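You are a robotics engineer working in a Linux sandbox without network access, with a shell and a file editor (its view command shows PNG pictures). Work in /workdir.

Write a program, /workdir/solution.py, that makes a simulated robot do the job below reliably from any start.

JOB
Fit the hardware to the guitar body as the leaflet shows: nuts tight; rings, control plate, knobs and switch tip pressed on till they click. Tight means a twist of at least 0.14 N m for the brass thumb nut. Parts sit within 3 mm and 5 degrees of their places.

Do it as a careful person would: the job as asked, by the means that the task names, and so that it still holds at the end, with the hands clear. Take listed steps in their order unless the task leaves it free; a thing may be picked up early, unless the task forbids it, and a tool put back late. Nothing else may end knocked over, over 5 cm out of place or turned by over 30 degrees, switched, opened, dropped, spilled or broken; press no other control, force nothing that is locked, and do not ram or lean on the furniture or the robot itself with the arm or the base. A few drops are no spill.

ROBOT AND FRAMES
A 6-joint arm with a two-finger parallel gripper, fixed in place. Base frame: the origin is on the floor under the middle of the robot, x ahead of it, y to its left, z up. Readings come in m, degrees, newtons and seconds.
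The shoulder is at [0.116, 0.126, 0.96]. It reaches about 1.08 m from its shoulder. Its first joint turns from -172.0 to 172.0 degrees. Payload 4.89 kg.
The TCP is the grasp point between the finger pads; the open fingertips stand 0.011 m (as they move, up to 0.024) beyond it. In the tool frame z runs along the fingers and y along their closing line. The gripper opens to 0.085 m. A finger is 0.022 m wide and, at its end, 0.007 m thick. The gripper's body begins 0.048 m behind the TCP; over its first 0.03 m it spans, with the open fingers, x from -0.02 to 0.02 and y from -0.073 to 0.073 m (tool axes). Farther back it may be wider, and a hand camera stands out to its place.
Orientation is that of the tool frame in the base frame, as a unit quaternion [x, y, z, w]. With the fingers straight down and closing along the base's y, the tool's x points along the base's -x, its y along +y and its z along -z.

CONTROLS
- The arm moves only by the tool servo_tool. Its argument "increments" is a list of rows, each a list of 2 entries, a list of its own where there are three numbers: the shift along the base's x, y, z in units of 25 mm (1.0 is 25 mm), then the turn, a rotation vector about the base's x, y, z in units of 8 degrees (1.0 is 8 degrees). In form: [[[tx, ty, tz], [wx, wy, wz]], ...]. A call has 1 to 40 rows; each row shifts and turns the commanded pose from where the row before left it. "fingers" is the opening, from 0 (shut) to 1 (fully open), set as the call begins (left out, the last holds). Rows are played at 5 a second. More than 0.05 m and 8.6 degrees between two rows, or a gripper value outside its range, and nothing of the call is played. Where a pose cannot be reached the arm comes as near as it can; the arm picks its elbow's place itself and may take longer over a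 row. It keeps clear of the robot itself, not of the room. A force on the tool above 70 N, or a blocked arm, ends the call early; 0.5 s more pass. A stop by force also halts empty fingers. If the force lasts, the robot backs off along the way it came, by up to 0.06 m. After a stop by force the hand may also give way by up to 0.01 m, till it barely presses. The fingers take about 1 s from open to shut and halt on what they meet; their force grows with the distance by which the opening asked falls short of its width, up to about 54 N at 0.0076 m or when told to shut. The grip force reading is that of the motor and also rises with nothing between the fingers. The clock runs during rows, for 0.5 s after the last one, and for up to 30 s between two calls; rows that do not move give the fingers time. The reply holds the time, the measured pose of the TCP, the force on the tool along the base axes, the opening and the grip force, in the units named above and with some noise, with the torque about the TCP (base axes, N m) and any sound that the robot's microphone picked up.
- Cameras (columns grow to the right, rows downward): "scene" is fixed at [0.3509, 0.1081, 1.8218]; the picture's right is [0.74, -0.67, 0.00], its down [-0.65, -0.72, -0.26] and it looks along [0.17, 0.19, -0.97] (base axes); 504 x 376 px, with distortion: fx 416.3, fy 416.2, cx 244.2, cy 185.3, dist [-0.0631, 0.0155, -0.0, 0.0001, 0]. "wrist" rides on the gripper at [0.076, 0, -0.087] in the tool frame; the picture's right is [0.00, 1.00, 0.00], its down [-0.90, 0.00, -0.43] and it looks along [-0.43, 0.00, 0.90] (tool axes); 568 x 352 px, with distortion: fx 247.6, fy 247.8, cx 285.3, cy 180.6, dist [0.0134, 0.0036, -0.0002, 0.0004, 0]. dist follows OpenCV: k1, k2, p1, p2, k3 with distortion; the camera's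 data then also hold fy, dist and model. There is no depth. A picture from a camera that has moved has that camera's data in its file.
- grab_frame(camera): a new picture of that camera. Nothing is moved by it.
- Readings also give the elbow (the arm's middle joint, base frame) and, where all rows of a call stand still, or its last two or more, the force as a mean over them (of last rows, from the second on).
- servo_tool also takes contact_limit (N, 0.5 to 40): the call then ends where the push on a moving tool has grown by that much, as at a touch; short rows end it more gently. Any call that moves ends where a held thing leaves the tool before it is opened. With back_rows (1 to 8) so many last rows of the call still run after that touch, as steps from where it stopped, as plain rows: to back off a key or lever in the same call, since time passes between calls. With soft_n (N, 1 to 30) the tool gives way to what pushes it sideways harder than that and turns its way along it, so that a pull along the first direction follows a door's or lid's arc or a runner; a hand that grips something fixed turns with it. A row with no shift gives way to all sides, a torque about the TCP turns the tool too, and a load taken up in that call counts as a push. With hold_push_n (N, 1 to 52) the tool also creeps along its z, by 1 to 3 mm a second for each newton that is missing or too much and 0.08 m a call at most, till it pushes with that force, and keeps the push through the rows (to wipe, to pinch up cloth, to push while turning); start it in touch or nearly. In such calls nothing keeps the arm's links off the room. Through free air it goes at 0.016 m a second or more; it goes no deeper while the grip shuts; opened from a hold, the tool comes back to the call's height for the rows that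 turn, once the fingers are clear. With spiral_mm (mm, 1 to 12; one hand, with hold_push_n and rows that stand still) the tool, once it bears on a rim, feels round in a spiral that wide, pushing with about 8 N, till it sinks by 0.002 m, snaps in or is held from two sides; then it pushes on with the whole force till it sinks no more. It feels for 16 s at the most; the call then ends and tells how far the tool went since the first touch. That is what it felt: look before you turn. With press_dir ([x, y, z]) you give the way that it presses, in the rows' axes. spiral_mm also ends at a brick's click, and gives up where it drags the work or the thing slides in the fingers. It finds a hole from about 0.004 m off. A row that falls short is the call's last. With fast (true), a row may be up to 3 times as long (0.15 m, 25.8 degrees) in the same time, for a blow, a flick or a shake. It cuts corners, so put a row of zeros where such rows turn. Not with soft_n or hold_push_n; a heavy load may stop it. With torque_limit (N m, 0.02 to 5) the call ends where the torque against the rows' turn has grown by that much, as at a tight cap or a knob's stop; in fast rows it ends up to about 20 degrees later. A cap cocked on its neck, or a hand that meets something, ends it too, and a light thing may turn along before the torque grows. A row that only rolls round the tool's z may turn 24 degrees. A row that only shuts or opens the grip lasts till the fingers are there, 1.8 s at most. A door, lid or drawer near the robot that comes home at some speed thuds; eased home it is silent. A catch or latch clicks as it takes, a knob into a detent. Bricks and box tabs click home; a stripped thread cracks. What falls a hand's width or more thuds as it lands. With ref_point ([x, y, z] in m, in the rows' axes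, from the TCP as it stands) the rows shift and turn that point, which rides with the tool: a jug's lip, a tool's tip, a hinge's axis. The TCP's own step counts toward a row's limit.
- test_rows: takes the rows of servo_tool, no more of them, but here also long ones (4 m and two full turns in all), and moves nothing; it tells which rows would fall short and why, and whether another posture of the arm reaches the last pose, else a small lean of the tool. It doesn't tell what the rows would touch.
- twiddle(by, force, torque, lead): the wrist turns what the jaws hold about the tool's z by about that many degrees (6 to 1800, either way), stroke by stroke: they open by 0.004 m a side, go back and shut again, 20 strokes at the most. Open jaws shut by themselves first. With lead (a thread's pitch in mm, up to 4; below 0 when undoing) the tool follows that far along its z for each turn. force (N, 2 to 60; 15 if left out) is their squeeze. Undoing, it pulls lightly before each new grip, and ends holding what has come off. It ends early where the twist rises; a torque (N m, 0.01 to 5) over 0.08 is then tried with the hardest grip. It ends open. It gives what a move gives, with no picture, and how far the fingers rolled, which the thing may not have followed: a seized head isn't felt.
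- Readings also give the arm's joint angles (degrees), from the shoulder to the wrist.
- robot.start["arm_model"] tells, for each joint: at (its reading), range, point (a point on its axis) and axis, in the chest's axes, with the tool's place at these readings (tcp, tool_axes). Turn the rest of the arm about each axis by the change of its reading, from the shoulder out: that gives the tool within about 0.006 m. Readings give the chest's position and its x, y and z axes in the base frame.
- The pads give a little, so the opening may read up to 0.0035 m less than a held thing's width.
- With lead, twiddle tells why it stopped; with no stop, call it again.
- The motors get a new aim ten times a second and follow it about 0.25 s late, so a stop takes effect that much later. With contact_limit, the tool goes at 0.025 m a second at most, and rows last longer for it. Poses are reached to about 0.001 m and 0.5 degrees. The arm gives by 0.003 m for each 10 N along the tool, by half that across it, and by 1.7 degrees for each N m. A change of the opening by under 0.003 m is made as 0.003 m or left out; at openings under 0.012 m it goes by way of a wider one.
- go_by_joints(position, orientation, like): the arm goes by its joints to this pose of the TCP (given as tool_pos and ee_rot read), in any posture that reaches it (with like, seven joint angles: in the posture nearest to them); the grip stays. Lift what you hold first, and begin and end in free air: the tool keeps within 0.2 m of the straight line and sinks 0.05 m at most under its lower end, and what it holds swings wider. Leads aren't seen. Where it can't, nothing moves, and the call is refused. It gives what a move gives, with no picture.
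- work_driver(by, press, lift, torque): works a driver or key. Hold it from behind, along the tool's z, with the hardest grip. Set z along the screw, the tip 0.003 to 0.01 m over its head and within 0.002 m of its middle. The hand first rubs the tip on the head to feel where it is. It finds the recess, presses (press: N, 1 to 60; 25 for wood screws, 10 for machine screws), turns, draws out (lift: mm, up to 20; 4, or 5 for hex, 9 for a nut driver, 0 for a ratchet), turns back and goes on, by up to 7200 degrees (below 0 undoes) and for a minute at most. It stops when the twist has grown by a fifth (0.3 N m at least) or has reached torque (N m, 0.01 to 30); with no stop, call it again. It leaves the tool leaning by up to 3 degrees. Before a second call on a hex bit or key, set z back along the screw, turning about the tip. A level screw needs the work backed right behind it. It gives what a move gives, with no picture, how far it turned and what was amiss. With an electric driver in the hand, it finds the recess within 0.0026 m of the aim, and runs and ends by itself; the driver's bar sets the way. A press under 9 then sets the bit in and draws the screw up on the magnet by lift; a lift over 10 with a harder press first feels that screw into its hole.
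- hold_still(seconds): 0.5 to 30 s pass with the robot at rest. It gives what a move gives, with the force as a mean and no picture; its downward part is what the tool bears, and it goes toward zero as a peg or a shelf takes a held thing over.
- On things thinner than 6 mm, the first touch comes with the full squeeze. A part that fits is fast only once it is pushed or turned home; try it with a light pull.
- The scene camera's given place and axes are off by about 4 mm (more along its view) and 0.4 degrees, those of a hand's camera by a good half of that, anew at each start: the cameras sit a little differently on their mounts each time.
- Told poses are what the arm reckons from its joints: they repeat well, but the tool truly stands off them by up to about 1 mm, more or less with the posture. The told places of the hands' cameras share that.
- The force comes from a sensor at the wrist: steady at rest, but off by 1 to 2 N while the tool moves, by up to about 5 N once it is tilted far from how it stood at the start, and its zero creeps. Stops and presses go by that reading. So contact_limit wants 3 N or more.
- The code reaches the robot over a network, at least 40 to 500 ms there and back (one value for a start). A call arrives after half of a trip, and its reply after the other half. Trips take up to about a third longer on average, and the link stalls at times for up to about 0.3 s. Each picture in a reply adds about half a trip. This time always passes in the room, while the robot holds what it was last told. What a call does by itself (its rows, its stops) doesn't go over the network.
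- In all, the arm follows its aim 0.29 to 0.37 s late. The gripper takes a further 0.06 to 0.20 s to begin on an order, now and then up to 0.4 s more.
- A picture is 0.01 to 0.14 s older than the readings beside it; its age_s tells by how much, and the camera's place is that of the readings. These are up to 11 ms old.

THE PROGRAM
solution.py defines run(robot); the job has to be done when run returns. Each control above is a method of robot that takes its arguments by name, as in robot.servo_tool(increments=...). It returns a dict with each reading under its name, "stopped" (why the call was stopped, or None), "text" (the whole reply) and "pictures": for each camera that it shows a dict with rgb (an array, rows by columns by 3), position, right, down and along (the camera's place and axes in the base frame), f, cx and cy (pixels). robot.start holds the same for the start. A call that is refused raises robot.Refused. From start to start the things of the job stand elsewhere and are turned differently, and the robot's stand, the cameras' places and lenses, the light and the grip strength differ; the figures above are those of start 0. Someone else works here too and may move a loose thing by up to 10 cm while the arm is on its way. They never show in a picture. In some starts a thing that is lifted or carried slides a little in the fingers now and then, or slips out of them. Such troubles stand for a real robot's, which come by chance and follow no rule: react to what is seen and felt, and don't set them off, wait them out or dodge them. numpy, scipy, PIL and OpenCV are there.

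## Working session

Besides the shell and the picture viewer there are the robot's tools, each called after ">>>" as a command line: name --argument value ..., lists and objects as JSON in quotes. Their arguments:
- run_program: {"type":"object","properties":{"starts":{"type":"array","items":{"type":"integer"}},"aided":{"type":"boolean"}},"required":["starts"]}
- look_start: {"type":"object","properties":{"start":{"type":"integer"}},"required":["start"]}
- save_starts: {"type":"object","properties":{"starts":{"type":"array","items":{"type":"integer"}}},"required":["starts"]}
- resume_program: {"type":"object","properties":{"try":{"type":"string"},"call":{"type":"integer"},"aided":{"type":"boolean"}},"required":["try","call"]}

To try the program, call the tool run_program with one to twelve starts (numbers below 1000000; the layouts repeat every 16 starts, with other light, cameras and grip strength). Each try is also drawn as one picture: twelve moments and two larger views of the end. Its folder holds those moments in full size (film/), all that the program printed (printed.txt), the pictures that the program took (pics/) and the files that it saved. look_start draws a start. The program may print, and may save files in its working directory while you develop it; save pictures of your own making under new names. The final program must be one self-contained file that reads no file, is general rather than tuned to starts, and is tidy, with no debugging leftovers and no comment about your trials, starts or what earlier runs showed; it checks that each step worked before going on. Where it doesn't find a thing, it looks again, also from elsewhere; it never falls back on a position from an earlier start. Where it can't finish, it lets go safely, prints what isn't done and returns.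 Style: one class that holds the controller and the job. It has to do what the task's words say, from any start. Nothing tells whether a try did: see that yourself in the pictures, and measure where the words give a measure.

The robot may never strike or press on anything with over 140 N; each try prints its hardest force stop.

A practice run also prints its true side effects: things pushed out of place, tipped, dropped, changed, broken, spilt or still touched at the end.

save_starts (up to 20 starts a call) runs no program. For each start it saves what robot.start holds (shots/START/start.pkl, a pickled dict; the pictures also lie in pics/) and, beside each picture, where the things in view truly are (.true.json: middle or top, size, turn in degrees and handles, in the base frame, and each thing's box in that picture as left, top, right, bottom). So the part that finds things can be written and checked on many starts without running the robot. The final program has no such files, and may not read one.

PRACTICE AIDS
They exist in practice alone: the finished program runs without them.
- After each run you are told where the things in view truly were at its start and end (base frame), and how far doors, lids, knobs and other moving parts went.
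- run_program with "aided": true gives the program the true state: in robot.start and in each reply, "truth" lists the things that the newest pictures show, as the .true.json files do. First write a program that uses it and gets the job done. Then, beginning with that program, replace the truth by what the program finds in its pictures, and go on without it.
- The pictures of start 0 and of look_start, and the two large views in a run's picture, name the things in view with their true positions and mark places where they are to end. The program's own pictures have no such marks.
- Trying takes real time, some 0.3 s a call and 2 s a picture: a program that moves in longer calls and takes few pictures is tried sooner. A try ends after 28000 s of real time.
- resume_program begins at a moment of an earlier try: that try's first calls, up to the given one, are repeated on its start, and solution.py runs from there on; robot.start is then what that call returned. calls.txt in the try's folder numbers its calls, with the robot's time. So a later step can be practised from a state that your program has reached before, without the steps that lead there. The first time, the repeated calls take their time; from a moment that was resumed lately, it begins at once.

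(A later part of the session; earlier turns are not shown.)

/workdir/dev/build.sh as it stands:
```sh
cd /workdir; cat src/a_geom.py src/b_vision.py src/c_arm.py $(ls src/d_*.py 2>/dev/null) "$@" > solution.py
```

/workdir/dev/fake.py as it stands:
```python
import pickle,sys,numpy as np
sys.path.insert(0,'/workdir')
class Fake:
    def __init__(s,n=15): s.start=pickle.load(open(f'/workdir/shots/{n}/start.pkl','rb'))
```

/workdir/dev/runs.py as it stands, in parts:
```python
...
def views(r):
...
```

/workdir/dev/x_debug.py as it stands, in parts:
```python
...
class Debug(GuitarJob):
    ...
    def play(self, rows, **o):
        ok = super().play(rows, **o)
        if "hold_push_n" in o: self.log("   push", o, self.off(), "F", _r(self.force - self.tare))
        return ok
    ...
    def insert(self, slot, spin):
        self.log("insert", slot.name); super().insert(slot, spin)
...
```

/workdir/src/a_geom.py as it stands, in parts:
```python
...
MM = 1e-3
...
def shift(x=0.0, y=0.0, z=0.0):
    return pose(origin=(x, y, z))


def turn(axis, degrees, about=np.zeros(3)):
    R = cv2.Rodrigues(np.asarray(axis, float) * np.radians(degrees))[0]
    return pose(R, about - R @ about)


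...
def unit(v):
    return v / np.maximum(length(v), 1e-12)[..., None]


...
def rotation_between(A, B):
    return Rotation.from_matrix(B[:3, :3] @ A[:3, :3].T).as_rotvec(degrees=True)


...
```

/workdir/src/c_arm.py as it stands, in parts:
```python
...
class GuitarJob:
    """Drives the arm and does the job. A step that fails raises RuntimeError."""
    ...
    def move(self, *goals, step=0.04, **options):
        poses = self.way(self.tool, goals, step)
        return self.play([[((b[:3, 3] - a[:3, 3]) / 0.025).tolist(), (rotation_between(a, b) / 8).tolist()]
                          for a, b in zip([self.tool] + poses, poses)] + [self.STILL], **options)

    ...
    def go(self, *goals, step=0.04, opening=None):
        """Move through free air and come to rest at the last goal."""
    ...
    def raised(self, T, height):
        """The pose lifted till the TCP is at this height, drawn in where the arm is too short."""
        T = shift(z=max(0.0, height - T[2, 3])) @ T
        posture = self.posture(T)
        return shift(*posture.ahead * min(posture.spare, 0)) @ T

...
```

>>> run_program --starts '[2,4,6,7,8,10]'

```text
start 2: the program ran to its end; ended at 1909 s after 724 calls; force stops 0; side effects: none; picture: runs/019_start2/film.png
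truly, at the start (base frame, m): guitar body middle [0.565, 0.473, 0.773], turned -42.0 degrees; maple pickup middle [0.822, 0.35, 0.762], turned -47.0 degrees; walnut pickup middle [0.95, 0.28, 0.757], turned -51.0 degrees; bridge middle [0.356, 0.803, 0.756], turned -112.0 degrees; tailpiece middle [0.395, 0.741, 0.755], turned -45.0 degrees; pickup ring middle [0.736, 0.292, 0.753], turned 95.0 degrees; pickup ring middle [0.815, 0.215, 0.753], turned 131.0 degrees; brass thumb nut middle [0.317, 0.704, 0.755], turned -45.0 degrees; brass thumb nut middle [0.431, 0.876, 0.746], turned -109.0 degrees; control plate middle [0.351, 0.624, 0.764], turned -36.0 degrees; wooden knob middle [0.24, 0.718, 0.748], turned 32.0 degrees; wooden knob middle [0.3, 0.777, 0.748], turned 47.0 degrees; switch tip middle [0.257, 0.622, 0.755], turned -148.0 degrees; pickup board middle [0.795, 0.27, 0.744], turned -47.0 degrees
truly, at the end (base frame, m): guitar body middle [0.564, 0.471, 0.773], turned -41.0 degrees; maple pickup middle [0.613, 0.43, 0.781], turned 139.0 degrees; walnut pickup middle [0.558, 0.478, 0.781], turned 140.0 degrees; bridge middle [0.518, 0.513, 0.791], turned -41.0 degrees; tailpiece middle [0.482, 0.543, 0.788], turned -41.0 degrees; pickup ring middle [0.557, 0.478, 0.785], turned 139.0 degrees; pickup ring middle [0.613, 0.43, 0.785], turned 139.0 degrees; brass thumb nut middle [0.455, 0.513, 0.8], turned -77.0 degrees; brass thumb nut middle [0.509, 0.575, 0.8], turned -122.0 degrees; control plate middle [0.452, 0.443, 0.784], turned -41.0 degrees; wooden knob middle [0.425, 0.466, 0.793], turned 112.0 degrees; wooden knob middle [0.452, 0.443, 0.793], turned 127.0 degrees; switch tip middle [0.48, 0.419, 0.794], turned -167.0 degrees; hardware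 board middle [0.346, 0.693, 0.744], turned -45.0 degrees; guitar leaflet middle [0.772, 0.686, 0.873], turned -51.0 degrees
[30] HUNT walnut pickup 0
Trouble: the maple pickup has slipped out of the fingers
[91] HUNT maple pickup 0
Trouble: the maple pickup was not found
Trouble: the fingers did not close on the maple pickup
Trouble: the nut has slipped out of the fingers
[454] HUNT nut 0
All the hardware is fitted.
[724] end t1909 cpu 249

start 4: the program ran to its end; ended at 2183 s after 679 calls; force stops 0; side effects: none; picture: runs/019_start4/film.png
truly, at the start (base frame, m): guitar body middle [0.562, 0.471, 0.773], turned -47.0 degrees; maple pickup middle [0.774, 0.301, 0.762], turned -45.0 degrees; walnut pickup middle [0.862, 0.2, 0.76], turned -144.0 degrees; bridge middle [0.284, 0.751, 0.755], turned -12.0 degrees; tailpiece middle [0.359, 0.706, 0.755], turned -45.0 degrees; pickup ring middle [0.664, 0.223, 0.753], turned 27.0 degrees; pickup ring middle [0.787, 0.165, 0.753], turned 47.0 degrees; brass thumb nut middle [0.369, 0.583, 0.749], turned -140.0 degrees; brass thumb nut middle [0.454, 0.757, 0.746], turned 41.0 degrees; control plate middle [0.293, 0.64, 0.764], turned -45.0 degrees; wooden knob middle [0.192, 0.595, 0.757], turned 83.0 degrees; wooden knob middle [0.155, 0.647, 0.749], turned -132.0 degrees; switch tip middle [0.319, 0.534, 0.746], turned 104.0 degrees; pickup board middle [0.75, 0.219, 0.744], turned -45.0 degrees
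truly, at the end (base frame, m): guitar body middle [0.559, 0.471, 0.773], turned -47.0 degrees; maple pickup middle [0.604, 0.424, 0.781], turned -47.0 degrees; walnut pickup middle [0.554, 0.479, 0.781], turned 133.0 degrees; bridge middle [0.518, 0.517, 0.791], turned -48.0 degrees; tailpiece middle [0.486, 0.552, 0.788], turned -48.0 degrees; pickup ring middle [0.554, 0.479, 0.785], turned 133.0 degrees; pickup ring middle [0.604, 0.424, 0.785], turned 133.0 degrees; brass thumb nut middle [0.456, 0.525, 0.8], turned -173.0 degrees; brass thumb nut middle [0.516, 0.58, 0.8], turned 26.0 degrees; control plate middle [0.296, 0.611, 0.764], turned 60.0 degrees; wooden knob middle [0.192, 0.595, 0.757], turned 82.0 degrees; wooden knob middle [0.155, 0.647, 0.749], turned -132.0 degrees; switch tip middle [0.319, 0.534, 0.746], turned 104.0 degrees; hardware board middle [0.311, 0.658, 0.744], turned -45.0 degrees; red patch lead middle [0.503, 0.899, 0.748]; red plug middle [0.414, 0.959, 0.751], turned 45.0 degrees
[408] inspect control plate False 0.66 [0.7, 3.5, -3.8, 5.7, -1.5, 0.9]
[412] inspect control plate False 0.73 [0.1, 4.1, -3.8, 5.8, 0.1, 0.4]
Trouble: the control plate is not in its place
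Trouble: the control plate has slipped out of the fingers
[437] HUNT control plate 0
Trouble: the fingers did not close on the control plate
Trouble: the fingers did not close on the control plate
Trouble: the fingers did not close on the control plate
Trouble: the fingers did not close on the control plate
Trouble: the fingers did not close on the control plate
Trouble: the fingers did not close on the control plate
Trouble: the fingers did not close on the control plate
Trouble: the fingers did not close on the control plate
Trouble: the fingers did not close on the control plate
Trouble: the fingers did not close on the control plate
Trouble: the fingers did not close on the control plate
Not done: control plate, switch tip, knob, knob
[679] end t2183 cpu 590

start 6: the program ran to its end; ended at 1479 s after 486 calls; force stops 0; side effects: none; picture: runs/019_start6/film.png
truly, at the start (base frame, m): guitar body middle [0.697, 0.406, 0.773], turned -41.0 degrees; maple pickup middle [0.964, 0.274, 0.762], turned 3.0 degrees; walnut pickup middle [1.021, 0.2, 0.762], turned -51.0 degrees; bridge middle [0.412, 0.687, 0.747], turned -68.0 degrees; tailpiece middle [0.536, 0.67, 0.755], turned -45.0 degrees; pickup ring middle [0.869, 0.181, 0.753], turned -51.0 degrees; pickup ring middle [0.947, 0.137, 0.753], turned -75.0 degrees; brass thumb nut middle [0.556, 0.617, 0.755], turned -45.0 degrees; brass thumb nut middle [0.494, 0.79, 0.746], turned -86.0 degrees; control plate middle [0.456, 0.582, 0.764], turned -132.0 degrees; wooden knob middle [0.393, 0.513, 0.748], turned 113.0 degrees; wooden knob middle [0.376, 0.597, 0.757], turned 124.0 degrees; switch tip middle [0.597, 0.635, 0.755], turned 171.0 degrees; hardware board middle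 [0.488, 0.622, 0.744], turned -45.0 degrees
truly, at the end (base frame, m): guitar body middle [0.697, 0.406, 0.773], turned -41.0 degrees; maple pickup middle [0.746, 0.365, 0.781], turned -41.0 degrees; walnut pickup middle [0.69, 0.413, 0.781], turned 139.0 degrees; bridge middle [0.441, 0.615, 0.765], turned -41.0 degrees; tailpiece middle [0.615, 0.479, 0.788], turned -41.0 degrees; pickup ring middle [0.69, 0.414, 0.785], turned -41.0 degrees; pickup ring middle [0.746, 0.365, 0.785], turned -41.0 degrees; brass thumb nut middle [0.557, 0.617, 0.755], turned -45.0 degrees; brass thumb nut middle [0.494, 0.79, 0.746], turned -86.0 degrees; control plate middle [0.463, 0.586, 0.764], turned -131.0 degrees; wooden knob middle [0.393, 0.513, 0.748], turned 113.0 degrees; wooden knob middle [0.376, 0.597, 0.757], turned 124.0 degrees; switch tip middle [0.595, 0.634, 0.755], turned -157.0 degrees; hardware board middle [0.488, 0.622, 0.744], turned -45.0 degrees; red patch lead middle [0.68, 0.864, 0.748]
Trouble: the bridge has slipped out of the fingers
[230] HUNT bridge 0
[271] HUNT bridge 1
Trouble: no way to grasp the bridge
Trouble: no way to grasp the bridge
Trouble: no way to grasp the bridge
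Trouble: no way to grasp the bridge
Trouble: no way to grasp the bridge
Trouble: no way to grasp the bridge
Trouble: no way to grasp the bridge
Trouble: no way to grasp the bridge
Trouble: no way to grasp the bridge
Trouble: no way to grasp the bridge
[456] HUNT bridge 0
Trouble: no way to grasp the bridge
Trouble: no way to grasp the bridge
Trouble: no way to grasp the bridge
Not done: bridge, nut, nut, control plate, switch tip, knob, knob
[486] end t1479 cpu 498

start 7: the program ran to its end; ended at 1587 s after 587 calls; force stops 0; side effects: none; picture: runs/019_start7/film.png
truly, at the start (base frame, m): guitar body middle [0.541, 0.381, 0.773], turned -45.0 degrees; maple pickup middle [0.824, 0.251, 0.762], turned -75.0 degrees; walnut pickup middle [0.893, 0.207, 0.762], turned 103.0 degrees; bridge middle [0.366, 0.705, 0.756], turned -45.0 degrees; tailpiece middle [0.395, 0.67, 0.755], turned -45.0 degrees; pickup ring middle [0.699, 0.177, 0.753], turned 23.0 degrees; pickup ring middle [0.774, 0.117, 0.753], turned -45.0 degrees; brass thumb nut middle [0.317, 0.639, 0.755], turned -63.0 degrees; brass thumb nut middle [0.432, 0.774, 0.746], turned -145.0 degrees; control plate middle [0.332, 0.556, 0.764], turned -108.0 degrees; wooden knob middle [0.272, 0.494, 0.748], turned -150.0 degrees; wooden knob middle [0.243, 0.602, 0.757], turned -134.0 degrees; switch tip middle [0.343, 0.724, 0.755], turned 41.0 degrees; hardware board middle [0.346, 0.622, 0.744], turned -45.0 degrees
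truly, at the end (base frame, m): guitar body middle [0.541, 0.38, 0.773], turned -45.0 degrees; maple pickup middle [0.587, 0.335, 0.781], turned 135.0 degrees; walnut pickup middle [0.536, 0.388, 0.781], turned -45.0 degrees; bridge middle [0.499, 0.424, 0.791], turned -45.0 degrees; tailpiece middle [0.465, 0.458, 0.788], turned -45.0 degrees; pickup ring middle [0.535, 0.388, 0.785], turned 135.0 degrees; pickup ring middle [0.588, 0.336, 0.785], turned 135.0 degrees; brass thumb nut middle [0.436, 0.43, 0.8], turned -89.0 degrees; brass thumb nut middle [0.493, 0.488, 0.8], turned -178.0 degrees; control plate middle [0.428, 0.36, 0.784], turned -45.0 degrees; wooden knob middle [0.402, 0.385, 0.793], turned -174.0 degrees; wooden knob middle [0.428, 0.36, 0.793], turned -172.0 degrees; switch tip middle [0.453, 0.334, 0.794], turned -174.0 degrees; hardware board middle [0.346, 0.626, 0.744], turned -44.0 degrees; guitar leaflet middle [0.77, 0.626, 0.873], turned -44.0 degrees
Trouble: the walnut pickup has slipped out of the fingers
[43] HUNT walnut pickup 0
All the hardware is fitted.
[587] end t1586 cpu 113

start 8: the program ran to its end; ended at 1452 s after 578 calls; force stops 0; side effects: none; picture: runs/019_start8/film.png
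truly, at the start (base frame, m): guitar body middle [0.721, 0.488, 0.773], turned -45.0 degrees; maple pickup middle [0.951, 0.336, 0.762], turned -45.0 degrees; walnut pickup middle [1.066, 0.264, 0.76], turned -171.0 degrees; bridge middle [0.359, 0.71, 0.747], turned 114.0 degrees; tailpiece middle [0.523, 0.7, 0.755], turned 40.0 degrees; pickup ring middle [0.859, 0.244, 0.753], turned -45.0 degrees; pickup ring middle [0.916, 0.188, 0.753], turned -45.0 degrees; brass thumb nut middle [0.529, 0.605, 0.746], turned -22.0 degrees; brass thumb nut middle [0.503, 0.84, 0.746], turned -84.0 degrees; control plate middle [0.47, 0.675, 0.764], turned -45.0 degrees; wooden knob middle [0.393, 0.586, 0.748], turned -131.0 degrees; wooden knob middle [0.536, 0.774, 0.757], turned -123.0 degrees; switch tip middle [0.376, 0.648, 0.755], turned -103.0 degrees
truly, at the end (base frame, m): guitar body middle [0.72, 0.487, 0.773], turned -45.0 degrees; maple pickup middle [0.767, 0.444, 0.781], turned -45.0 degrees; walnut pickup middle [0.714, 0.496, 0.781], turned 135.0 degrees; bridge middle [0.677, 0.532, 0.791], turned -45.0 degrees; tailpiece middle [0.644, 0.566, 0.788], turned 135.0 degrees; pickup ring middle [0.714, 0.495, 0.785], turned 135.0 degrees; pickup ring middle [0.767, 0.443, 0.785], turned 135.0 degrees; brass thumb nut middle [0.614, 0.537, 0.8], turned -134.0 degrees; brass thumb nut middle [0.672, 0.595, 0.8], turned -84.0 degrees; control plate middle [0.607, 0.467, 0.784], turned -45.0 degrees; wooden knob middle [0.581, 0.492, 0.793], turned -144.0 degrees; wooden knob middle [0.607, 0.467, 0.793], turned -140.0 degrees; switch tip middle [0.632, 0.441, 0.794], turned 142.0 degrees; hardware board middle [0.488, 0.693, 0.744], turned -45.0 degrees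; guitar leaflet middle [0.929, 0.7, 0.873], turned -47.0 degrees
All the hardware is fitted.
[578] end t1452 cpu 127

start 10: the program ran to its end; ended at 1478 s after 592 calls; force stops 0; side effects: none; picture: runs/019_start10/film.png
truly, at the start (base frame, m): guitar body middle [0.685, 0.452, 0.773], turned -45.0 degrees; maple pickup middle [0.928, 0.298, 0.762], turned 50.0 degrees; walnut pickup middle [0.873, 0.073, 0.762], turned -135.0 degrees; bridge middle [0.452, 0.757, 0.756], turned -99.0 degrees; tailpiece middle [0.501, 0.706, 0.755], turned -45.0 degrees; pickup ring middle [0.805, 0.217, 0.753], turned 149.0 degrees; pickup ring middle [0.921, 0.166, 0.753], turned -142.0 degrees; brass thumb nut middle [0.531, 0.596, 0.746], turned -111.0 degrees; brass thumb nut middle [0.493, 0.82, 0.749], turned -42.0 degrees; control plate middle [0.435, 0.64, 0.764], turned -45.0 degrees; wooden knob middle [0.31, 0.596, 0.748], turned -109.0 degrees; wooden knob middle [0.377, 0.572, 0.757], turned 55.0 degrees; switch tip middle [0.416, 0.531, 0.755], turned 114.0 degrees
truly, at the end (base frame, m): guitar body middle [0.685, 0.452, 0.773], turned -45.0 degrees; maple pickup middle [0.732, 0.409, 0.781], turned 135.0 degrees; walnut pickup middle [0.679, 0.461, 0.781], turned 135.0 degrees; bridge middle [0.642, 0.497, 0.791], turned -45.0 degrees; tailpiece middle [0.608, 0.53, 0.788], turned -45.0 degrees; pickup ring middle [0.679, 0.46, 0.785], turned -45.0 degrees; pickup ring middle [0.732, 0.408, 0.785], turned -45.0 degrees; brass thumb nut middle [0.579, 0.502, 0.8], turned -46.0 degrees; brass thumb nut middle [0.637, 0.56, 0.8], turned -91.0 degrees; control plate middle [0.572, 0.432, 0.784], turned -45.0 degrees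; wooden knob middle [0.546, 0.457, 0.793], turned -128.0 degrees; wooden knob middle [0.572, 0.432, 0.793], turned 50.0 degrees; switch tip middle [0.597, 0.406, 0.796], turned 92.0 degrees; hardware board middle [0.453, 0.659, 0.744], turned -45.0 degrees; guitar leaflet middle [0.885, 0.668, 0.873], turned -43.0 degrees
All the hardware is fitted.
[592] end t1478 cpu 119
```

```bash
cd /workdir; grep -h -E "felt|calibrated" runs/019_*/log.txt | cut -c1-130; sed -n '/fill switch tip/,/fill knob/p' runs/019_start10/log.txt | cut -c1-210 | tail -24
```

```text
[18 t42] felt 0.6 0.7797 [-0.4, 1.4, 1.9, -0.2, 0.1, 0.1]
[18 t42] calibrated [0.6872, 0.4542, 0.7803] -45.0 score 0.60 mount [-0.5, 1.7, 1.4, -0.2, 0.1, 0.1]
[18 t37] felt 0.3 0.7792 [-0.4, -2.4, -1.2, -0.4, -0.0, -0.3]
[18 t37] calibrated [0.5662, 0.4732, 0.7795] -41.6 score 0.63 mount [-0.4, -2.2, -1.4, -0.4, -0.0, -0.3]
[18 t40] felt -0.3 0.7801 [-1.6, 1.4, 0.3, -0.2, -0.1, 0.1]
[18 t40] calibrated [0.5637, 0.472, 0.7798] -47.2 score 0.64 mount [-1.6, 1.3, 0.6, -0.2, -0.1, 0.0]
[18 t41] felt 0.5 0.7785 [1.1, -1.4, -2.2, -0.2, 0.2, -0.1]
[18 t41] calibrated [0.6987, 0.4062, 0.779] -41.4 score 0.64 mount [1.2, -1.2, -2.7, -0.2, 0.2, -0.1]
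[18 t44] felt -1.1 0.7812 [-1.8, -1.3, 2.1, -0.0, 0.0, 0.1]
[18 t44] calibrated [0.5423, 0.3829, 0.7801] -45.1 score 0.64 mount [-1.9, -1.9, 3.0, -0.0, 0.0, 0.2]
[18 t40] felt -1.0 0.7806 [1.0, 1.1, -1.9, 0.4, 0.0, -0.2]
[18 t40] calibrated [0.7209, 0.4914, 0.7796] -44.7 score 0.54 mount [1.1, 0.6, -1.0, 0.4, 0.0, -0.2]
[452 t1224]    lower [-238.6, -124.5, -3.1] -> [-239.4, -124.8, -4.9] free F [-0.2, -0.3, -0.1]
[454 t1227]    picked w11.7 edges [0.6, 0.71] moved [-0.0, -0.2, -0.2] off [0.1, 0.0, 0.8, 0.0, 0.1, 0.0]
[454 t1227] set_down [-296.0, -94.0, -31.0] [0.0, 0.0, 1.0]
[456 t1234]    inhand [-0.1, 0.2, -0.2] [-0.0, 0.1, -0.0] [0.41, 0.46, 0.24, 0.21, 0.35, 0.42, 0.24, 0.35] w11.7
[458 t1238]    lower [-266.5, 0.1, -25.8, -0.0, -0.3] -> [-265.8, 1.5, -30.7, -0.0, -0.3] touch F [-0.1, -0.3, 0.2]
[460 t1241] staged snap cpu 6
[460 t1241] ==== fill switch tip
[464 t1253]    close switch tip 0.68 [0.412, 0.596, 0.759] t0 2
[464 t1253] pick switch [0.412, 0.596, 0.759] t0 c6 w12+12 tilt 0/0 tip [0.0, 0.0, 1.9] 
[467 t1260]    lower [-296.5, -94.6, 30.4] -> [-295.3, -93.7, -2.4] free F [-0.1, -0.1, 1.9]
[474 t1270]    picked w12.1 edges [0.54, 0.59] moved [-0.0, 0.5, -0.0] off [-0.1, 0.0, 0.1, 0.0, 0.1, 0.0]
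[474 t1270] insert switch tip
[476 t1274]    inhand [-0.4, 0.5, 0.0] [0.0, -0.2, 0.0] [0.45, 0.44, 0.12, 0.17, 0.41, 0.42, 0.34, 0.43] w12.1
[476 t1274]    guitar [-0.3, -0.1, 0.0, -0.0, 0.0, -0.1] [0.49]
[478 t1276]    inhand [0.0, 0.0, 0.0] [-0.0, -0.2, -0.0] [0.45, 0.46, 0.19, 0.18, 0.45, 0.45, 0.35, 0.44] w12.1
[478 t1276]    guitar [0.1, -0.1, -0.0, 0.0, 0.0, -0.1] [0.49]
[485 t1286]    lower [0.8, -0.5, 20.9, -0.1, 0.4] -> [0.3, -0.1, 16.1, -0.2, 0.4] touch F [-0.2, 0.5, 1.2]
[486 t1289]    reply stopped in row 5: it sank and bears again, or is held from two sides; the commanded pose is now the measured o {'the tool went since the first touch': [-0.0004, 0.0001, -0.0097], 'heard': '
[486 t1289]    push {'hold_push_n': 12, 'spiral_mm': 2, 'press_dir': [0, 0, -1]} [-0.4, -0.0, 5.2, -0.5, 0.3] F [-2.2, 0.9, 5.7]
[494 t1302]    guitar [-0.2, -0.4, -0.0, -0.0, 0.0, 0.3] [0.52]
[494 t1302] inspect switch tip True 0.62 [0.2, -0.1, 7.7, 0.1, 0.2, -0.0]
[502 t1315]    lower [-29.9, -96.0, 54.6] -> [-30.2, -96.2, 50.3] touch F [0.2, -0.2, -0.2]
[503 t1316] done snap cpu 3
[503 t1316] ==== fill knob
```

```bash
cd /workdir && sed -n '/fill control plate/,$p' runs/019_start4/log.txt | cut -c1-200 | grep -v "=== fill" | head -62
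```

```text
[382 t1130]    close control plate 0.73 [0.294, 0.641, 0.764] t0 2
[382 t1130] pick contro [0.294, 0.641, 0.764] t0 c9 w30+12 tilt 0/0 tip [0.0, 0.0, 7.6] 
[385 t1143]    lower [-304.8, -81.6, 34.4] -> [-306.4, -84.3, 2.8] free F [-0.3, -0.7, 0.2]
[389 t1150]    picked w30.0 edges [0.75, 0.72] moved [0.5, -0.1, 0.0] off [-0.5, 0.0, 0.3, 0.0, -0.1, 0.0]
[389 t1150] insert control plate
[391 t1154]    inhand [-2.0, 0.6, -0.1] [-0.0, -0.5, 0.1] [0.67, 0.47, 0.44, 0.29, 0.39, 0.56, 0.3, 0.22] w30.0
[391 t1154]    guitar [0.9, -0.5, 0.0, 0.0, 0.0, -0.3] [0.47]
[393 t1156]    inhand [-0.1, -0.0, 0.0] [0.0, -0.0, -0.0] [0.68, 0.67, 0.68, 0.68, 0.63, 0.61, 0.38, 0.25] w30.0
[393 t1156]    guitar [0.0, 0.3, 0.0, 0.0, 0.0, 0.2] [0.49]
[400 t1166]    lower [-0.1, 0.9, 2.4, 0.2, 0.3] -> [-0.0, 1.1, -0.6, 0.1, 0.2] touch F [0.0, -0.3, 1.1]
[401 t1174]    reply stopped in row 5: it sank and bears again, or is held from two sides; the commanded pose is now the measured o {'the tool went since the first touch': [-0.0019, 0.0002, -0.0052]} 
[401 t1174]    push {'hold_push_n': 12, 'spiral_mm': 2, 'press_dir': [0, 0, -1]} [1.6, 1.5, -5.7, 4.1, -0.0] F [-1.5, -0.7, 8.5]
[408 t1189]    guitar [0.1, 0.1, 0.0, -0.0, 0.0, -0.1] [0.49]
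[408 t1189] inspect control plate False 0.66 [0.7, 3.5, -3.8, 5.7, -1.5, 0.9]
[412 t1202]    guitar [-0.4, -0.1, 0.0, 0.0, 0.0, 0.1] [0.45]
[412 t1202] inspect control plate False 0.73 [0.1, 4.1, -3.8, 5.8, 0.1, 0.4]
[412 t1202] TROUBLE the control plate is not in its place
[418 t1215]    close control plate 0.51 [0.447, 0.453, 0.795] t0 2
[418 t1215] pick contro [0.447, 0.453, 0.795] t0 c9 w30+12 tilt 0/0 tip [0.0, 0.0, 7.6] 
[421 t1228]    lower [-63.6, -95.7, 67.1] -> [-65.7, -97.7, 32.3] free F [-0.2, 0.1, 1.0]
[424 t1233]    picked w29.6 edges [0.6, 0.51] moved [-0.2, -0.5, -0.0] off [0.2, 0.0, -0.2, 0.0, 0.1, 0.0]
[424 t1233] insert control plate
[426 t1236]    inhand [0.2, 0.2, 0.3] [0.0, 9.4, -0.1] [0.45, 0.33, 0.39, 0.39, 0.3, 0.47, 0.21, 0.28] w29.6
[426 t1236]    guitar [0.3, 0.1, 0.0, 0.0, 0.0, 0.0] [0.46]
[428 t1238]    inhand [-0.2, 0.0, 0.2] [0.0, -0.1, 0.0] [0.49, 0.51, 0.5, 0.49, 0.46, 0.43, 0.31, 0.18] w29.6
[428 t1238]    guitar [-0.3, -0.2, 0.0, -0.0, 0.0, 0.0] [0.34]
[435 t1248]    reply stopped in row 5: the held thing left the tool; the commanded pose is now the measured one {} tcp [-63.3, -95.9, 28.8] w20.8 F [-0.1, -0.6, -1.5]
[435 t1248] TROUBLE the control plate has slipped out of the fingers
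[437 t1251] HUNT control plate 0
[441 t1263]    cand control plate ['0.48 [0.445, 0.455, 0.795] t0', '0.14 [0.494, 0.401, 0.795] t0']
[445 t1275]    close control plate 0.34 [0.443, 0.453, 0.795] t0 2
[449 t1297]    close control plate 0.39 [0.447, 0.452, 0.795] t0 2
[449 t1297] pick contro [0.447, 0.452, 0.795] t0 c9 w30+12 tilt 0/0 tip [0.0, 0.0, 7.6] 
[452 t1318]    lower [-62.8, -97.4, 66.9] -> [-65.0, -98.1, 32.7] free F [-0.1, 0.9, 1.1]
[458 t1326]    picked w22.1 edges [0.36, 0.42] moved [-0.3, -0.0, 0.0] off 
[458 t1326] TROUBLE the fingers did not close on the control plate
[464 t1339]    close control plate 0.33 [0.443, 0.453, 0.795] t0 2
[468 t1363]    close control plate 0.33 [0.447, 0.452, 0.795] t0 2
[472 t1385]    close control plate 0.32 [0.446, 0.455, 0.795] t0 2
[476 t1407]    close control plate 0.26 [0.445, 0.456, 0.795] t0 2
[476 t1407] pick contro [0.445, 0.456, 0.795] t0 c21 w30+12 tilt 0/0 tip [0.0, -27.0, 7.6] 
[479 t1431]    lower [-92.4, -96.0, 66.6] -> [-96.4, -96.4, 33.3] free F [-0.1, 0.4, 1.0]
[483 t1437]    picked w22.9 edges [0.45, 0.35] moved [-0.3, -0.4, 0.0] off 
[483 t1437] TROUBLE the fingers did not close on the control plate
[489 t1449]    close control plate 0.33 [0.443, 0.453, 0.795] t0 2
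[493 t1471]    close control plate 0.34 [0.447, 0.452, 0.795] t0 2
[497 t1493]    close control plate 0.33 [0.446, 0.455, 0.795] t0 2
[501 t1514]    close control plate 0.25 [0.446, 0.456, 0.795] t0 2
[501 t1514] pick contro [0.446, 0.456, 0.795] t0 c21 w30+12 tilt 0/0 tip [0.0, 27.0, 7.6] 
[504 t1536]    lower [-39.8, -96.4, 66.1] -> [-39.0, -95.0, 33.3] free F [-0.0, 1.1, 0.9]
[506 t1539]    picked w22.1 edges [0.39, 0.34] moved [-0.6, 1.8, -0.0] off 
[506 t1539] TROUBLE the fingers did not close on the control plate
[512 t1552]    close control plate 0.34 [0.443, 0.453, 0.795] t0 2
[516 t1572]    close control plate 0.36 [0.447, 0.452, 0.795] t0 2
[516 t1572] pick contro [0.447, 0.452, 0.795] t0 c49 w30+12 tilt 0/0 tip [0.0, 0.0, 7.6] 
[519 t1598]    lower [-64.3, -98.3, 65.8] -> [-62.7, -96.8, 33.0] free F [-0.2, 1.8, 0.9]
[521 t1601]    picked w22.1 edges [0.32, 0.39] moved [-0.5, 0.4, 0.0] off 
[521 t1601] TROUBLE the fingers did not close on the control plate
[527 t1613]    close control plate 0.33 [0.444, 0.453, 0.795] t0 2
[531 t1634]    close control plate 0.35 [0.447, 0.452, 0.795] t0 2
[535 t1655]    close control plate 0.34 [0.446, 0.455, 0.795] t0 2
[539 t1675]    close control plate 0.26 [0.446, 0.456, 0.795] t0 2
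```

```bash
cd /workdir && sed -n '/fill bridge/,$p' runs/019_start6/log.txt | cut -c1-200 | grep -v "=== fill" | head -36; echo; sed -n '/fill maple/,/fill ring/p' runs/019_start2/log.txt | cut -c1-200 | grep -v "=== fill" | head -50
```

```text
[214 t447]    close bridge 0.55 [0.414, 0.687, 0.746] t90 3
[214 t447] pick bridge [0.414, 0.687, 0.746] t90 c48 w14+6 tilt 15/75 tip [3.1, -0.8, 7.0] 
[217 t463]    lower [-399.4, 16.7, 21.6] -> [-400.1, 17.5, -10.6] free F [-1.1, -0.0, 1.5]
[225 t474]    picked w13.9 edges [0.69, 0.57] moved [0.0, -0.0, -0.1] off [-0.1, 0.0, -0.8, 0.0, -0.3, 0.0]
[225 t474] set_down [-363.7, -11.1, 12.8] [0.0, 1.0, 0.0]
[227 t481]    inhand [-0.3, -0.3, -0.6] [0.0, 0.3, 0.1] [0.63, 0.64, 0.48, 0.44, 0.42, 0.45, 0.38, 0.38] w13.9
[228 t483]    reply stopped in row 3: the held thing left the tool; the commanded pose is now the measured one {} tcp [-386.0, -16.8, 23.4] w7.2 F [-0.3, -0.7, 0.6]
[228 t483] TROUBLE the bridge has slipped out of the fingers
[230 t486] HUNT bridge 0
[234 t499]    cand bridge ['0.58 [0.464, 0.569, 0.746] t0', '0.00 [0.443, 0.621, 0.746] t0']
[238 t511]    cand bridge ['0.46 [0.462, 0.568, 0.746] t0', '-0.01 [0.44, 0.611, 0.755] t0']
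[242 t523]    cand bridge ['0.50 [0.469, 0.57, 0.746] t179', '0.31 [0.479, 0.585, 0.746] t90']
[246 t539]    cand bridge ['0.21 [0.464, 0.571, 0.75] t160', '0.08 [0.449, 0.54, 0.755] t0']
[250 t554]    cand bridge ['0.12 [0.48, 0.576, 0.755] t0', '0.10 [0.472, 0.575, 0.755] t90']
[254 t569]    cand bridge ['0.04 [0.813, 0.196, 0.746] t90', '0.03 [0.894, 0.256, 0.755] t90']
[258 t586]    cand bridge ['0.11 [0.963, 0.463, 0.755] t179', '0.11 [0.971, 0.456, 0.755] t179']
[262 t601]    cand bridge ['0.06 [0.725, 0.037, 0.746] t179', '0.05 [0.725, 0.033, 0.746] t0']
[266 t616]    cand bridge ['0.26 [1.049, 0.425, 0.787] t164', '0.15 [1.005, 0.425, 0.755] t179']
[271 t633]    close bridge 0.14 [0.993, 0.484, 0.823] t84 2
[271 t633] HUNT bridge 1
[275 t644]    cand bridge ['0.03 [0.968, 0.46, 0.755] t179', '0.03 [0.963, 0.464, 0.755] t179']
[279 t655]    cand bridge ['0.11 [1.151, 0.351, 0.746] t0', '0.10 [1.171, 0.331, 0.746] t0']
[283 t669]    cand bridge ['0.05 [0.961, 0.466, 0.752] t71', '0.02 [0.98, 0.451, 0.746] t90']
[287 t684]    cand bridge ['0.11 [0.755, 0.063, 0.746] t0', '0.06 [0.716, 0.071, 0.746] t0']
[291 t698]    cand bridge ['0.09 [0.617, 0.355, 0.823] t90', '0.07 [0.766, 0.345, 0.786] t0']
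[295 t714]    cand bridge ['0.27 [0.471, 0.582, 0.751] t174', '0.09 [0.485, 0.581, 0.755] t0']
[299 t729]    cand bridge ['0.41 [0.461, 0.573, 0.75] t174', '0.08 [0.473, 0.578, 0.755] t90']
[303 t745]    cand bridge ['0.59 [0.471, 0.579, 0.746] t0', '-0.01 [0.434, 0.616, 0.746] t0']
[307 t756]    cand bridge ['0.43 [0.478, 0.583, 0.751] t22', '0.30 [0.465, 0.57, 0.752] t108']
[311 t768]    close bridge 0.38 [0.471, 0.58, 0.753] t171 2
[311 t768] TROUBLE no way to grasp the bridge
[317 t793]    close bridge 0.20 [0.447, 0.621, 0.744] t166 2
[321 t804]    close bridge 0.45 [0.442, 0.615, 0.764] t89 2
[327 t830]    close bridge 0.77 [0.462, 0.571, 0.746] t0 3
[331 t843]    close bridge 0.28 [0.47, 0.58, 0.753] t178 2
[336 t861]    close bridge 0.51 [0.469, 0.579, 0.746] t0 2

[69 t171]    close maple pickup 0.64 [0.833, 0.301, 0.761] t0 2
[73 t180]    close maple pickup 0.58 [0.833, 0.302, 0.761] t0 2
[73 t180] pick maple  [0.833, 0.302, 0.761] t0 c16 w70+12 tilt 0/0 tip [0.0, 0.0, 13.5] 
[76 t190]    lower [313.3, 49.0, 33.8] -> [312.0, 50.1, 1.5] free F [-0.6, -0.8, 1.9]
[79 t195]    picked w70.0 edges [0.68, 0.62] moved [-0.1, 0.1, -0.0] off [0.4, 0.0, -0.1, 0.0, 0.1, 0.0]
[79 t195] insert maple pickup
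[81 t202]    inhand [0.2, 0.6, 0.2] [-0.0, 0.6, 0.0] [0.51, 0.58, 0.32, 0.34, 0.55, 0.41, 0.33, 0.32] w70.0
[81 t202]    guitar [-0.4, 0.4, -0.0, 0.0, -0.0, 0.0] [0.51]
[83 t204]    inhand [-0.1, -0.0, 0.2] [-0.0, 0.3, 0.0] [0.53, 0.57, 0.43, 0.43, 0.58, 0.44, 0.38, 0.47] w70.0
[83 t204]    guitar [0.2, 0.0, 0.0, 0.0, -0.0, 0.0] [0.52]
[89 t211]    reply stopped in row 1: the held thing left the tool; the commanded pose is now the measured one {} tcp [62.9, -0.2, 33.6] w63.2 F [1.1, 0.2, 0.6]
[89 t211] TROUBLE the maple pickup has slipped out of the fingers
[91 t215] HUNT maple pickup 0
[95 t222]    cand maple pickup ['0.25 [0.61, 0.434, 0.792] t179', '0.23 [0.614, 0.43, 0.797] t90']
[99 t236]    close maple pickup 0.21 [0.609, 0.429, 0.792] t0 2
[103 t248]    close maple pickup 0.23 [0.613, 0.427, 0.792] t0 2
[107 t260]    close maple pickup 0.26 [0.624, 0.425, 0.797] t90 2
[113 t283]    close maple pickup 0.18 [0.62, 0.431, 0.792] t0 3
[117 t302]    close maple pickup 0.20 [0.619, 0.435, 0.792] t0 2
[121 t314]    close maple pickup 0.20 [0.608, 0.438, 0.797] t90 2
[127 t335]    close maple pickup 0.21 [0.607, 0.432, 0.796] t159 3
[131 t350]    close maple pickup 0.21 [0.608, 0.428, 0.792] t0 2
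[131 t350] TROUBLE the maple pickup was not found
[137 t366]    close maple pickup 0.21 [0.609, 0.429, 0.792] t0 2
[141 t378]    close maple pickup 0.23 [0.613, 0.427, 0.792] t0 2
[145 t390]    close maple pickup 0.24 [0.627, 0.428, 0.798] t90 2
[151 t413]    close maple pickup 0.17 [0.621, 0.431, 0.792] t0 3
[155 t431]    close maple pickup 0.23 [0.612, 0.434, 0.798] t90 2
[161 t450]    close maple pickup 0.20 [0.613, 0.431, 0.792] t179 3
[165 t469]    close maple pickup 0.27 [0.609, 0.43, 0.792] t0 2
[169 t480]    close maple pickup 0.21 [0.61, 0.43, 0.792] t0 2
[169 t480] pick maple  [0.61, 0.43, 0.792] t0 c15 w70+12 tilt 0/0 tip [0.0, 0.0, 13.5] 
[172 t493]    lower [62.1, -3.3, 65.9] -> [61.0, -4.2, 32.4] free F [-1.0, 0.1, 1.5]
[178 t500]    picked w63.5 edges [0.29, 0.34] moved [-0.7, -0.4, -0.0] off 
[178 t500] TROUBLE the fingers did not close on the maple pickup
[184 t512]    close maple pickup 0.22 [0.611, 0.43, 0.792] t0 2
[188 t523]    close maple pickup 0.23 [0.613, 0.427, 0.792] t0 2
[192 t534]    close maple pickup 0.23 [0.617, 0.43, 0.792] t179 2
[197 t552]    close maple pickup 0.22 [0.615, 0.43, 0.792] t179 2
[197 t552] pick maple  [0.615, 0.43, 0.792] t179 c49 w36+12 tilt 20/70 tip [0.0, 2.6, 19.1] 
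[200 t570]    lower [63.3, -7.6, 64.0] -> [66.2, -5.5, 29.9] free F [-0.4, -0.8, 1.6]
[207 t580]    picked w36.0 edges [0.29, 0.38] moved [-1.3, 0.1, 0.0] off [0.0, 0.0, 0.1, 0.0, -0.3, 0.0]
[207 t580] set_down [171.4, -124.3, -5.0] [0.0, -1.0, 0.0]
[209 t586]    inhand [-10.1, 0.0, 3.7] [0.0, 0.2, -0.0] [0.12, 0.15, 0.12, 0.27, 0.13, 0.12, 0.26, 0.26] w36.0
[211 t590]    lower [107.9, -124.4, 0.9, -55.2, -88.2] -> [107.7, -123.9, -9.5, -54.2, -88.4] free F [0.5, -0.2, -0.1]
[213 t593] staged  cpu 25
[219 t610]    close maple pickup 0.41 [0.591, 0.271, 0.774] t89 3
[219 t610] pick maple  [0.591, 0.271, 0.774] t89 c56 w36+12 tilt 75/15 tip [0.0, 1.3, 16.7] 
[222 t623]    lower [175.9, -124.0, 37.8] -> [175.9, -123.7, 3.2] free F [0.7, -0.5, 1.5]
[227 t630]    picked w36.0 edges [0.65, 0.55] moved [-0.1, -0.0, -1.0] off [-0.0, 0.0, 0.4, 0.0, -0.1, 0.0]
```

```bash
cd /workdir
cat > dev/x_step.py <<'E'

def run(robot):
    job = GuitarJob(robot); rng = np.random.default_rng(0); out = open("log.txt", "w")
    base = shift(0.55, 0.42, 0.9) @ turn(Z, 40) @ turn(Y, 180)
    job.go(job.raised(job.tool, 1.05)); job.go(shift(z=.1) @ base); job.go(base)
    def step(d, still=1):
        p = job.tool[:3, 3].copy(); q = np.array(job.reply["joint angles"])
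        job.play([[(np.array(d) * MM / 0.025).tolist(), [0.0] * 3]] + [job.STILL] * still)
        print(np.round(d, 2).tolist(), np.round((job.tool[:3, 3] - p) / MM, 2).tolist(), file=out, flush=True)
    radial = unit(np.array([0.55 - .116, 0.42 - .126, 0])); tang = np.cross(Z, radial)
    for name, axis in (("radial", radial), ("tang", tang), ("z", Z)):
        print(name, np.round(axis, 2), file=out)
        for s in [0.4] * 6 + [-0.4] * 8 + [1, 1, -1, -1, 0, 0]:
            step(axis * s)
    print("zero, with rests", file=out)
    for k in range(6): step(0 * Z, 4)
    for k in range(6):
        goal = shift(*rng.normal(0, 0.03, 3)) @ base @ turn(Z, rng.uniform(-60, 60))
        job.go(shift(z=0.02) @ goal); job.go(shift(z=3 * MM) @ goal, step=0.015); errs = []
        for n in range(7):
            job.move(goal, step=0.01); errs.append(np.round((job.tool[:3, 3] - goal[:3, 3]) @ np.stack([radial, tang, Z], 1) / MM, 1).tolist())
        print("home", errs, file=out, flush=True)
E
bash dev/build.sh dev/x_step.py
```

```text
(no output)
```

>>> run_program --starts '[4]'

```text
start 4: the program ran to its end; ended at 166 s after 123 calls; force stops 0; side effects: none; picture: runs/020_start4/film.png
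truly, at the start (base frame, m): guitar body middle [0.562, 0.471, 0.773], turned -47.0 degrees; maple pickup middle [0.774, 0.301, 0.762], turned -45.0 degrees; walnut pickup middle [0.862, 0.2, 0.76], turned -144.0 degrees; bridge middle [0.284, 0.751, 0.755], turned -12.0 degrees; tailpiece middle [0.359, 0.706, 0.755], turned -45.0 degrees; pickup ring middle [0.664, 0.223, 0.753], turned 27.0 degrees; pickup ring middle [0.787, 0.165, 0.753], turned 47.0 degrees; brass thumb nut middle [0.369, 0.583, 0.749], turned -140.0 degrees; brass thumb nut middle [0.454, 0.757, 0.746], turned 41.0 degrees; control plate middle [0.293, 0.64, 0.764], turned -45.0 degrees; wooden knob middle [0.192, 0.595, 0.757], turned 83.0 degrees; wooden knob middle [0.155, 0.647, 0.749], turned -132.0 degrees; switch tip middle [0.319, 0.534, 0.746], turned 104.0 degrees; pickup board middle [0.75, 0.219, 0.744], turned -45.0 degrees
truly, at the end (base frame, m): guitar body middle [0.562, 0.471, 0.773], turned -47.0 degrees; maple pickup middle [0.774, 0.301, 0.762], turned -45.0 degrees; walnut pickup middle [0.862, 0.2, 0.76], turned -144.0 degrees; bridge middle [0.284, 0.751, 0.755], turned -12.0 degrees; tailpiece middle [0.359, 0.706, 0.755], turned -45.0 degrees; pickup ring middle [0.664, 0.223, 0.753], turned 27.0 degrees; pickup ring middle [0.787, 0.165, 0.753], turned 47.0 degrees; brass thumb nut middle [0.369, 0.583, 0.749], turned -140.0 degrees; brass thumb nut middle [0.454, 0.757, 0.746], turned 41.0 degrees; control plate middle [0.293, 0.64, 0.764], turned -45.0 degrees; wooden knob middle [0.192, 0.595, 0.757], turned 83.0 degrees; wooden knob middle [0.155, 0.647, 0.749], turned -132.0 degrees; switch tip middle [0.319, 0.534, 0.746], turned 104.0 degrees; guitar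 leaflet middle [0.752, 0.655, 0.873], turned -42.0 degrees; hardware board middle [0.311, 0.658, 0.744], turned -45.0 degrees; pickup board middle [0.75, 0.219, 0.744], turned -45.0 degrees
```

```bash
cd /workdir && bash dev/build.sh; cat runs/020_start4/log.txt
```

```text
radial [0.83 0.56 0.  ]
[0.33, 0.22, 0.0] [0.0, 0.0, 0.2]
[0.33, 0.22, 0.0] [0.0, 0.0, -0.1]
[0.33, 0.22, 0.0] [1.0, 0.2, 0.3]
[0.33, 0.22, 0.0] [-0.3, 0.8, 0.2]
[0.33, 0.22, 0.0] [0.0, 0.0, 0.0]
[0.33, 0.22, 0.0] [1.0, 0.1, -0.4]
[-0.33, -0.22, -0.0] [0.0, 0.0, 0.0]
[-0.33, -0.22, -0.0] [-1.0, -0.1, 0.1]
[-0.33, -0.22, -0.0] [0.0, -0.1, 0.0]
[-0.33, -0.22, -0.0] [0.2, -1.1, 0.0]
[-0.33, -0.22, -0.0] [-1.5, 0.1, 0.0]
[-0.33, -0.22, -0.0] [0.1, -0.1, -0.1]
[-0.33, -0.22, -0.0] [0.0, 0.0, 0.1]
[-0.33, -0.22, -0.0] [0.0, 0.0, 0.0]
[0.83, 0.56, 0.0] [0.0, 0.1, 0.0]
[0.83, 0.56, 0.0] [1.3, 1.4, -0.1]
[-0.83, -0.56, -0.0] [-0.8, -1.5, 0.1]
[-0.83, -0.56, -0.0] [-0.1, 0.1, -0.1]
[0.0, 0.0, 0.0] [0.0, 0.0, 0.0]
[0.0, 0.0, 0.0] [0.0, 0.0, 0.0]
tang [-0.56  0.83  0.  ]
[-0.22, 0.33, 0.0] [-1.2, -0.1, 0.1]
[-0.22, 0.33, 0.0] [0.0, 0.0, -0.1]
[-0.22, 0.33, 0.0] [-0.2, 1.1, 0.1]
[-0.22, 0.33, 0.0] [0.0, 0.0, 0.0]
[-0.22, 0.33, 0.0] [0.0, 0.0, 0.0]
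[-0.22, 0.33, 0.0] [-1.0, 0.8, -0.2]
[0.22, -0.33, -0.0] [1.3, -1.0, 0.1]
[0.22, -0.33, -0.0] [0.0, 0.1, 0.0]
[0.22, -0.33, -0.0] [0.0, 0.0, 0.0]
[0.22, -0.33, -0.0] [-0.1, -0.9, 0.3]
[0.22, -0.33, -0.0] [0.0, 0.1, -0.1]
[0.22, -0.33, -0.0] [0.0, 0.0, 0.0]
[0.22, -0.33, -0.0] [1.1, -0.9, -0.3]
[0.22, -0.33, -0.0] [0.0, 0.1, 0.1]
[-0.56, 0.83, 0.0] [-1.1, 0.8, -0.2]
[-0.56, 0.83, 0.0] [-0.1, 1.1, 0.1]
[0.56, -0.83, -0.0] [0.0, -1.1, 0.2]
[0.56, -0.83, -0.0] [1.2, -1.3, 0.0]
[-0.0, 0.0, 0.0] [-0.1, 0.1, 0.1]
[-0.0, 0.0, 0.0] [0.0, 0.0, -0.1]
z [0. 0. 1.]
[0.0, 0.0, 0.4] [0.0, 0.0, 0.0]
[0.0, 0.0, 0.4] [0.1, 0.3, 0.9]
[0.0, 0.0, 0.4] [-0.1, 0.0, -0.1]
[0.0, 0.0, 0.4] [0.0, 0.0, 1.1]
[0.0, 0.0, 0.4] [-0.1, 0.0, -0.1]
[0.0, 0.0, 0.4] [0.0, 0.0, 0.1]
[-0.0, -0.0, -0.4] [0.0, 0.0, 0.0]
[-0.0, -0.0, -0.4] [0.0, 0.1, 0.0]
[-0.0, -0.0, -0.4] [0.2, -0.4, -1.1]
[-0.0, -0.0, -0.4] [0.0, 0.0, 0.1]
[-0.0, -0.0, -0.4] [0.0, 0.0, 0.0]
[-0.0, -0.0, -0.4] [-0.1, 0.0, -1.1]
[-0.0, -0.0, -0.4] [0.0, 0.0, 0.1]
[-0.0, -0.0, -0.4] [0.0, 0.1, -1.1]
[0.0, 0.0, 1.0] [0.0, -0.2, 1.1]
[0.0, 0.0, 1.0] [0.1, 0.1, 1.1]
[-0.0, -0.0, -1.0] [0.0, 0.0, -0.1]
[-0.0, -0.0, -1.0] [-0.2, 0.1, -1.0]
[0.0, 0.0, 0.0] [0.2, -0.1, -1.0]
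[0.0, 0.0, 0.0] [0.0, 0.0, 0.0]
zero, with rests
[0.0, 0.0, 0.0] [0.0, 0.0, 0.0]
[0.0, 0.0, 0.0] [0.0, 0.0, 0.0]
[0.0, 0.0, 0.0] [0.0, 0.0, 0.0]
[0.0, 0.0, 0.0] [0.0, 0.0, 0.0]
[0.0, 0.0, 0.0] [0.0, 0.0, 0.0]
[0.0, 0.0, 0.0] [0.0, 0.0, 0.0]
home [[0.4, 0.3, 0.7], [0.5, 0.3, -0.6], [-0.3, -0.7, 0.7], [0.1, 0.5, -0.4], [-0.1, -0.5, -0.5], [0.2, 0.3, 0.4], [-0.1, -0.7, 0.3]]
home [[0.3, 0.3, 0.1], [0.2, 0.3, 0.1], [-0.4, -0.7, 0.3], [0.3, 0.3, -0.8], [-0.2, -0.5, 0.2], [-0.6, 0.8, -0.0], [0.3, 0.3, 0.2]]
home [[1.1, 0.3, 0.1], [-0.2, -0.1, 0.1], [-0.2, -0.1, 0.1], [-0.2, -0.1, 0.1], [0.1, 1.0, -1.0], [0.4, -0.5, 0.2], [-0.6, -0.1, -0.0]]
home [[-0.4, -0.3, 0.3], [0.1, 0.5, -0.6], [-0.3, -0.1, 0.3], [0.2, -0.7, 0.5], [0.1, 0.9, -0.5], [-0.6, -0.0, -0.6], [0.2, -0.3, 0.7]]
home [[-0.0, -0.5, -0.2], [-0.1, -0.4, -0.1], [0.1, 0.6, -0.2], [-0.0, -0.2, -0.2], [-0.0, -0.2, -0.2], [0.0, -0.2, -0.2], [-0.2, -0.5, 0.9]]
home [[-0.3, -0.2, 0.7], [-0.1, 0.8, -0.4], [-0.5, -0.4, -0.7], [0.1, 0.6, 0.5], [0.3, -0.7, 0.5], [-0.6, -0.2, -0.5], [0.1, 0.9, -0.5]]
```

```bash
cd /workdir && cat > dev/t8.py <<'E'
import sys; sys.path.insert(0,'/workdir/dev')
from runs import *
for r in ('019_start4','019_start8','019_start7'):
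    V=views(r); P=np.array([V.info[c]['tool'][:3,3] for c in V.calls])*1e3
    per=np.arange(0.5,2.5,0.0002)
    for k in range(3):
        a=abs(np.exp(2j*np.pi*P[:,k,None]/per).mean(0)); j=a.argmax(); print(r,len(P),'xyz'[k],'%.4f %.2f'%(per[j],a[j]),end=' | ')
    print()
E
python dev/t8.py
```

```text
019_start4 172 x 0.7818 0.25 | 019_start4 172 y 0.6166 0.23 | 019_start4 172 z 2.4998 0.22 | 
019_start8 115 x 0.8094 0.28 | 019_start8 115 y 1.8126 0.25 | 019_start8 115 z 0.8684 0.22 | 
019_start7 122 x 2.2634 0.26 | 019_start7 122 y 0.8576 0.26 | 019_start7 122 z 0.5438 0.22 | 
```

```bash
cd /workdir && cat > dev/x_step.py <<'E'

def run(robot):
    job = GuitarJob(robot); rng = np.random.default_rng(0); out = open("log.txt", "w")
    base = shift(0.55, 0.42, 0.9) @ turn(Z, 40) @ turn(Y, 180)
    job.go(job.raised(job.tool, 1.05)); job.go(shift(z=.1) @ base); job.go(base)
    job.play([job.STILL] * 5)
    T0 = job.tool.copy(); cum = np.zeros(6)
    def step(*ds, still=2, **o):
        for d in ds: cum[:] += np.r_[d, np.zeros(6 - len(d))]
        job.play([[(np.array(d[:3]) * MM / 0.025).tolist(), (np.r_[d[3:], np.zeros(6 - len(d))] / 8).tolist()] for d in ds] + [job.STILL] * still, **o)
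        print(np.round(cum, 2).tolist(), np.round(np.r_[(job.tool[:3, 3] - T0[:3, 3]) / MM, rotation_between(T0, job.tool)], 2).tolist(), file=out, flush=True)
    print("out and back", file=out)
    for s in np.arange(0.2, 1.7, 0.2):
        step([3 + s, 3 + s, 3 + s]); step([-3 - s + 0.15, -3 - s + 0.15, -3 - s + 0.15])
    print("one call", file=out)
    for s in range(8):
        step([5, 5, 5], [0, 0, 0], [-4.85, -4.85, -4.85])
    print("slow ramp", file=out)
    for s in range(6):
        step(*[[0.15, 0.15, 0.15]] * 9)
    print("turn", file=out)
    for s in range(10):
        step([0, 0, 0, 0.15, 0.15, 0.15])
    print("turn and back", file=out)
    for s in range(6):
        step([0, 0, 0, 3, 0, 0], [0, 0, 0, -3, 0, 0])
    print("contact_limit", file=out)
    for s in range(8):
        step([0.3, 0.3, -0.3], contact_limit=6)
E
bash dev/build.sh dev/x_step.py
```

```text
(no output)
```

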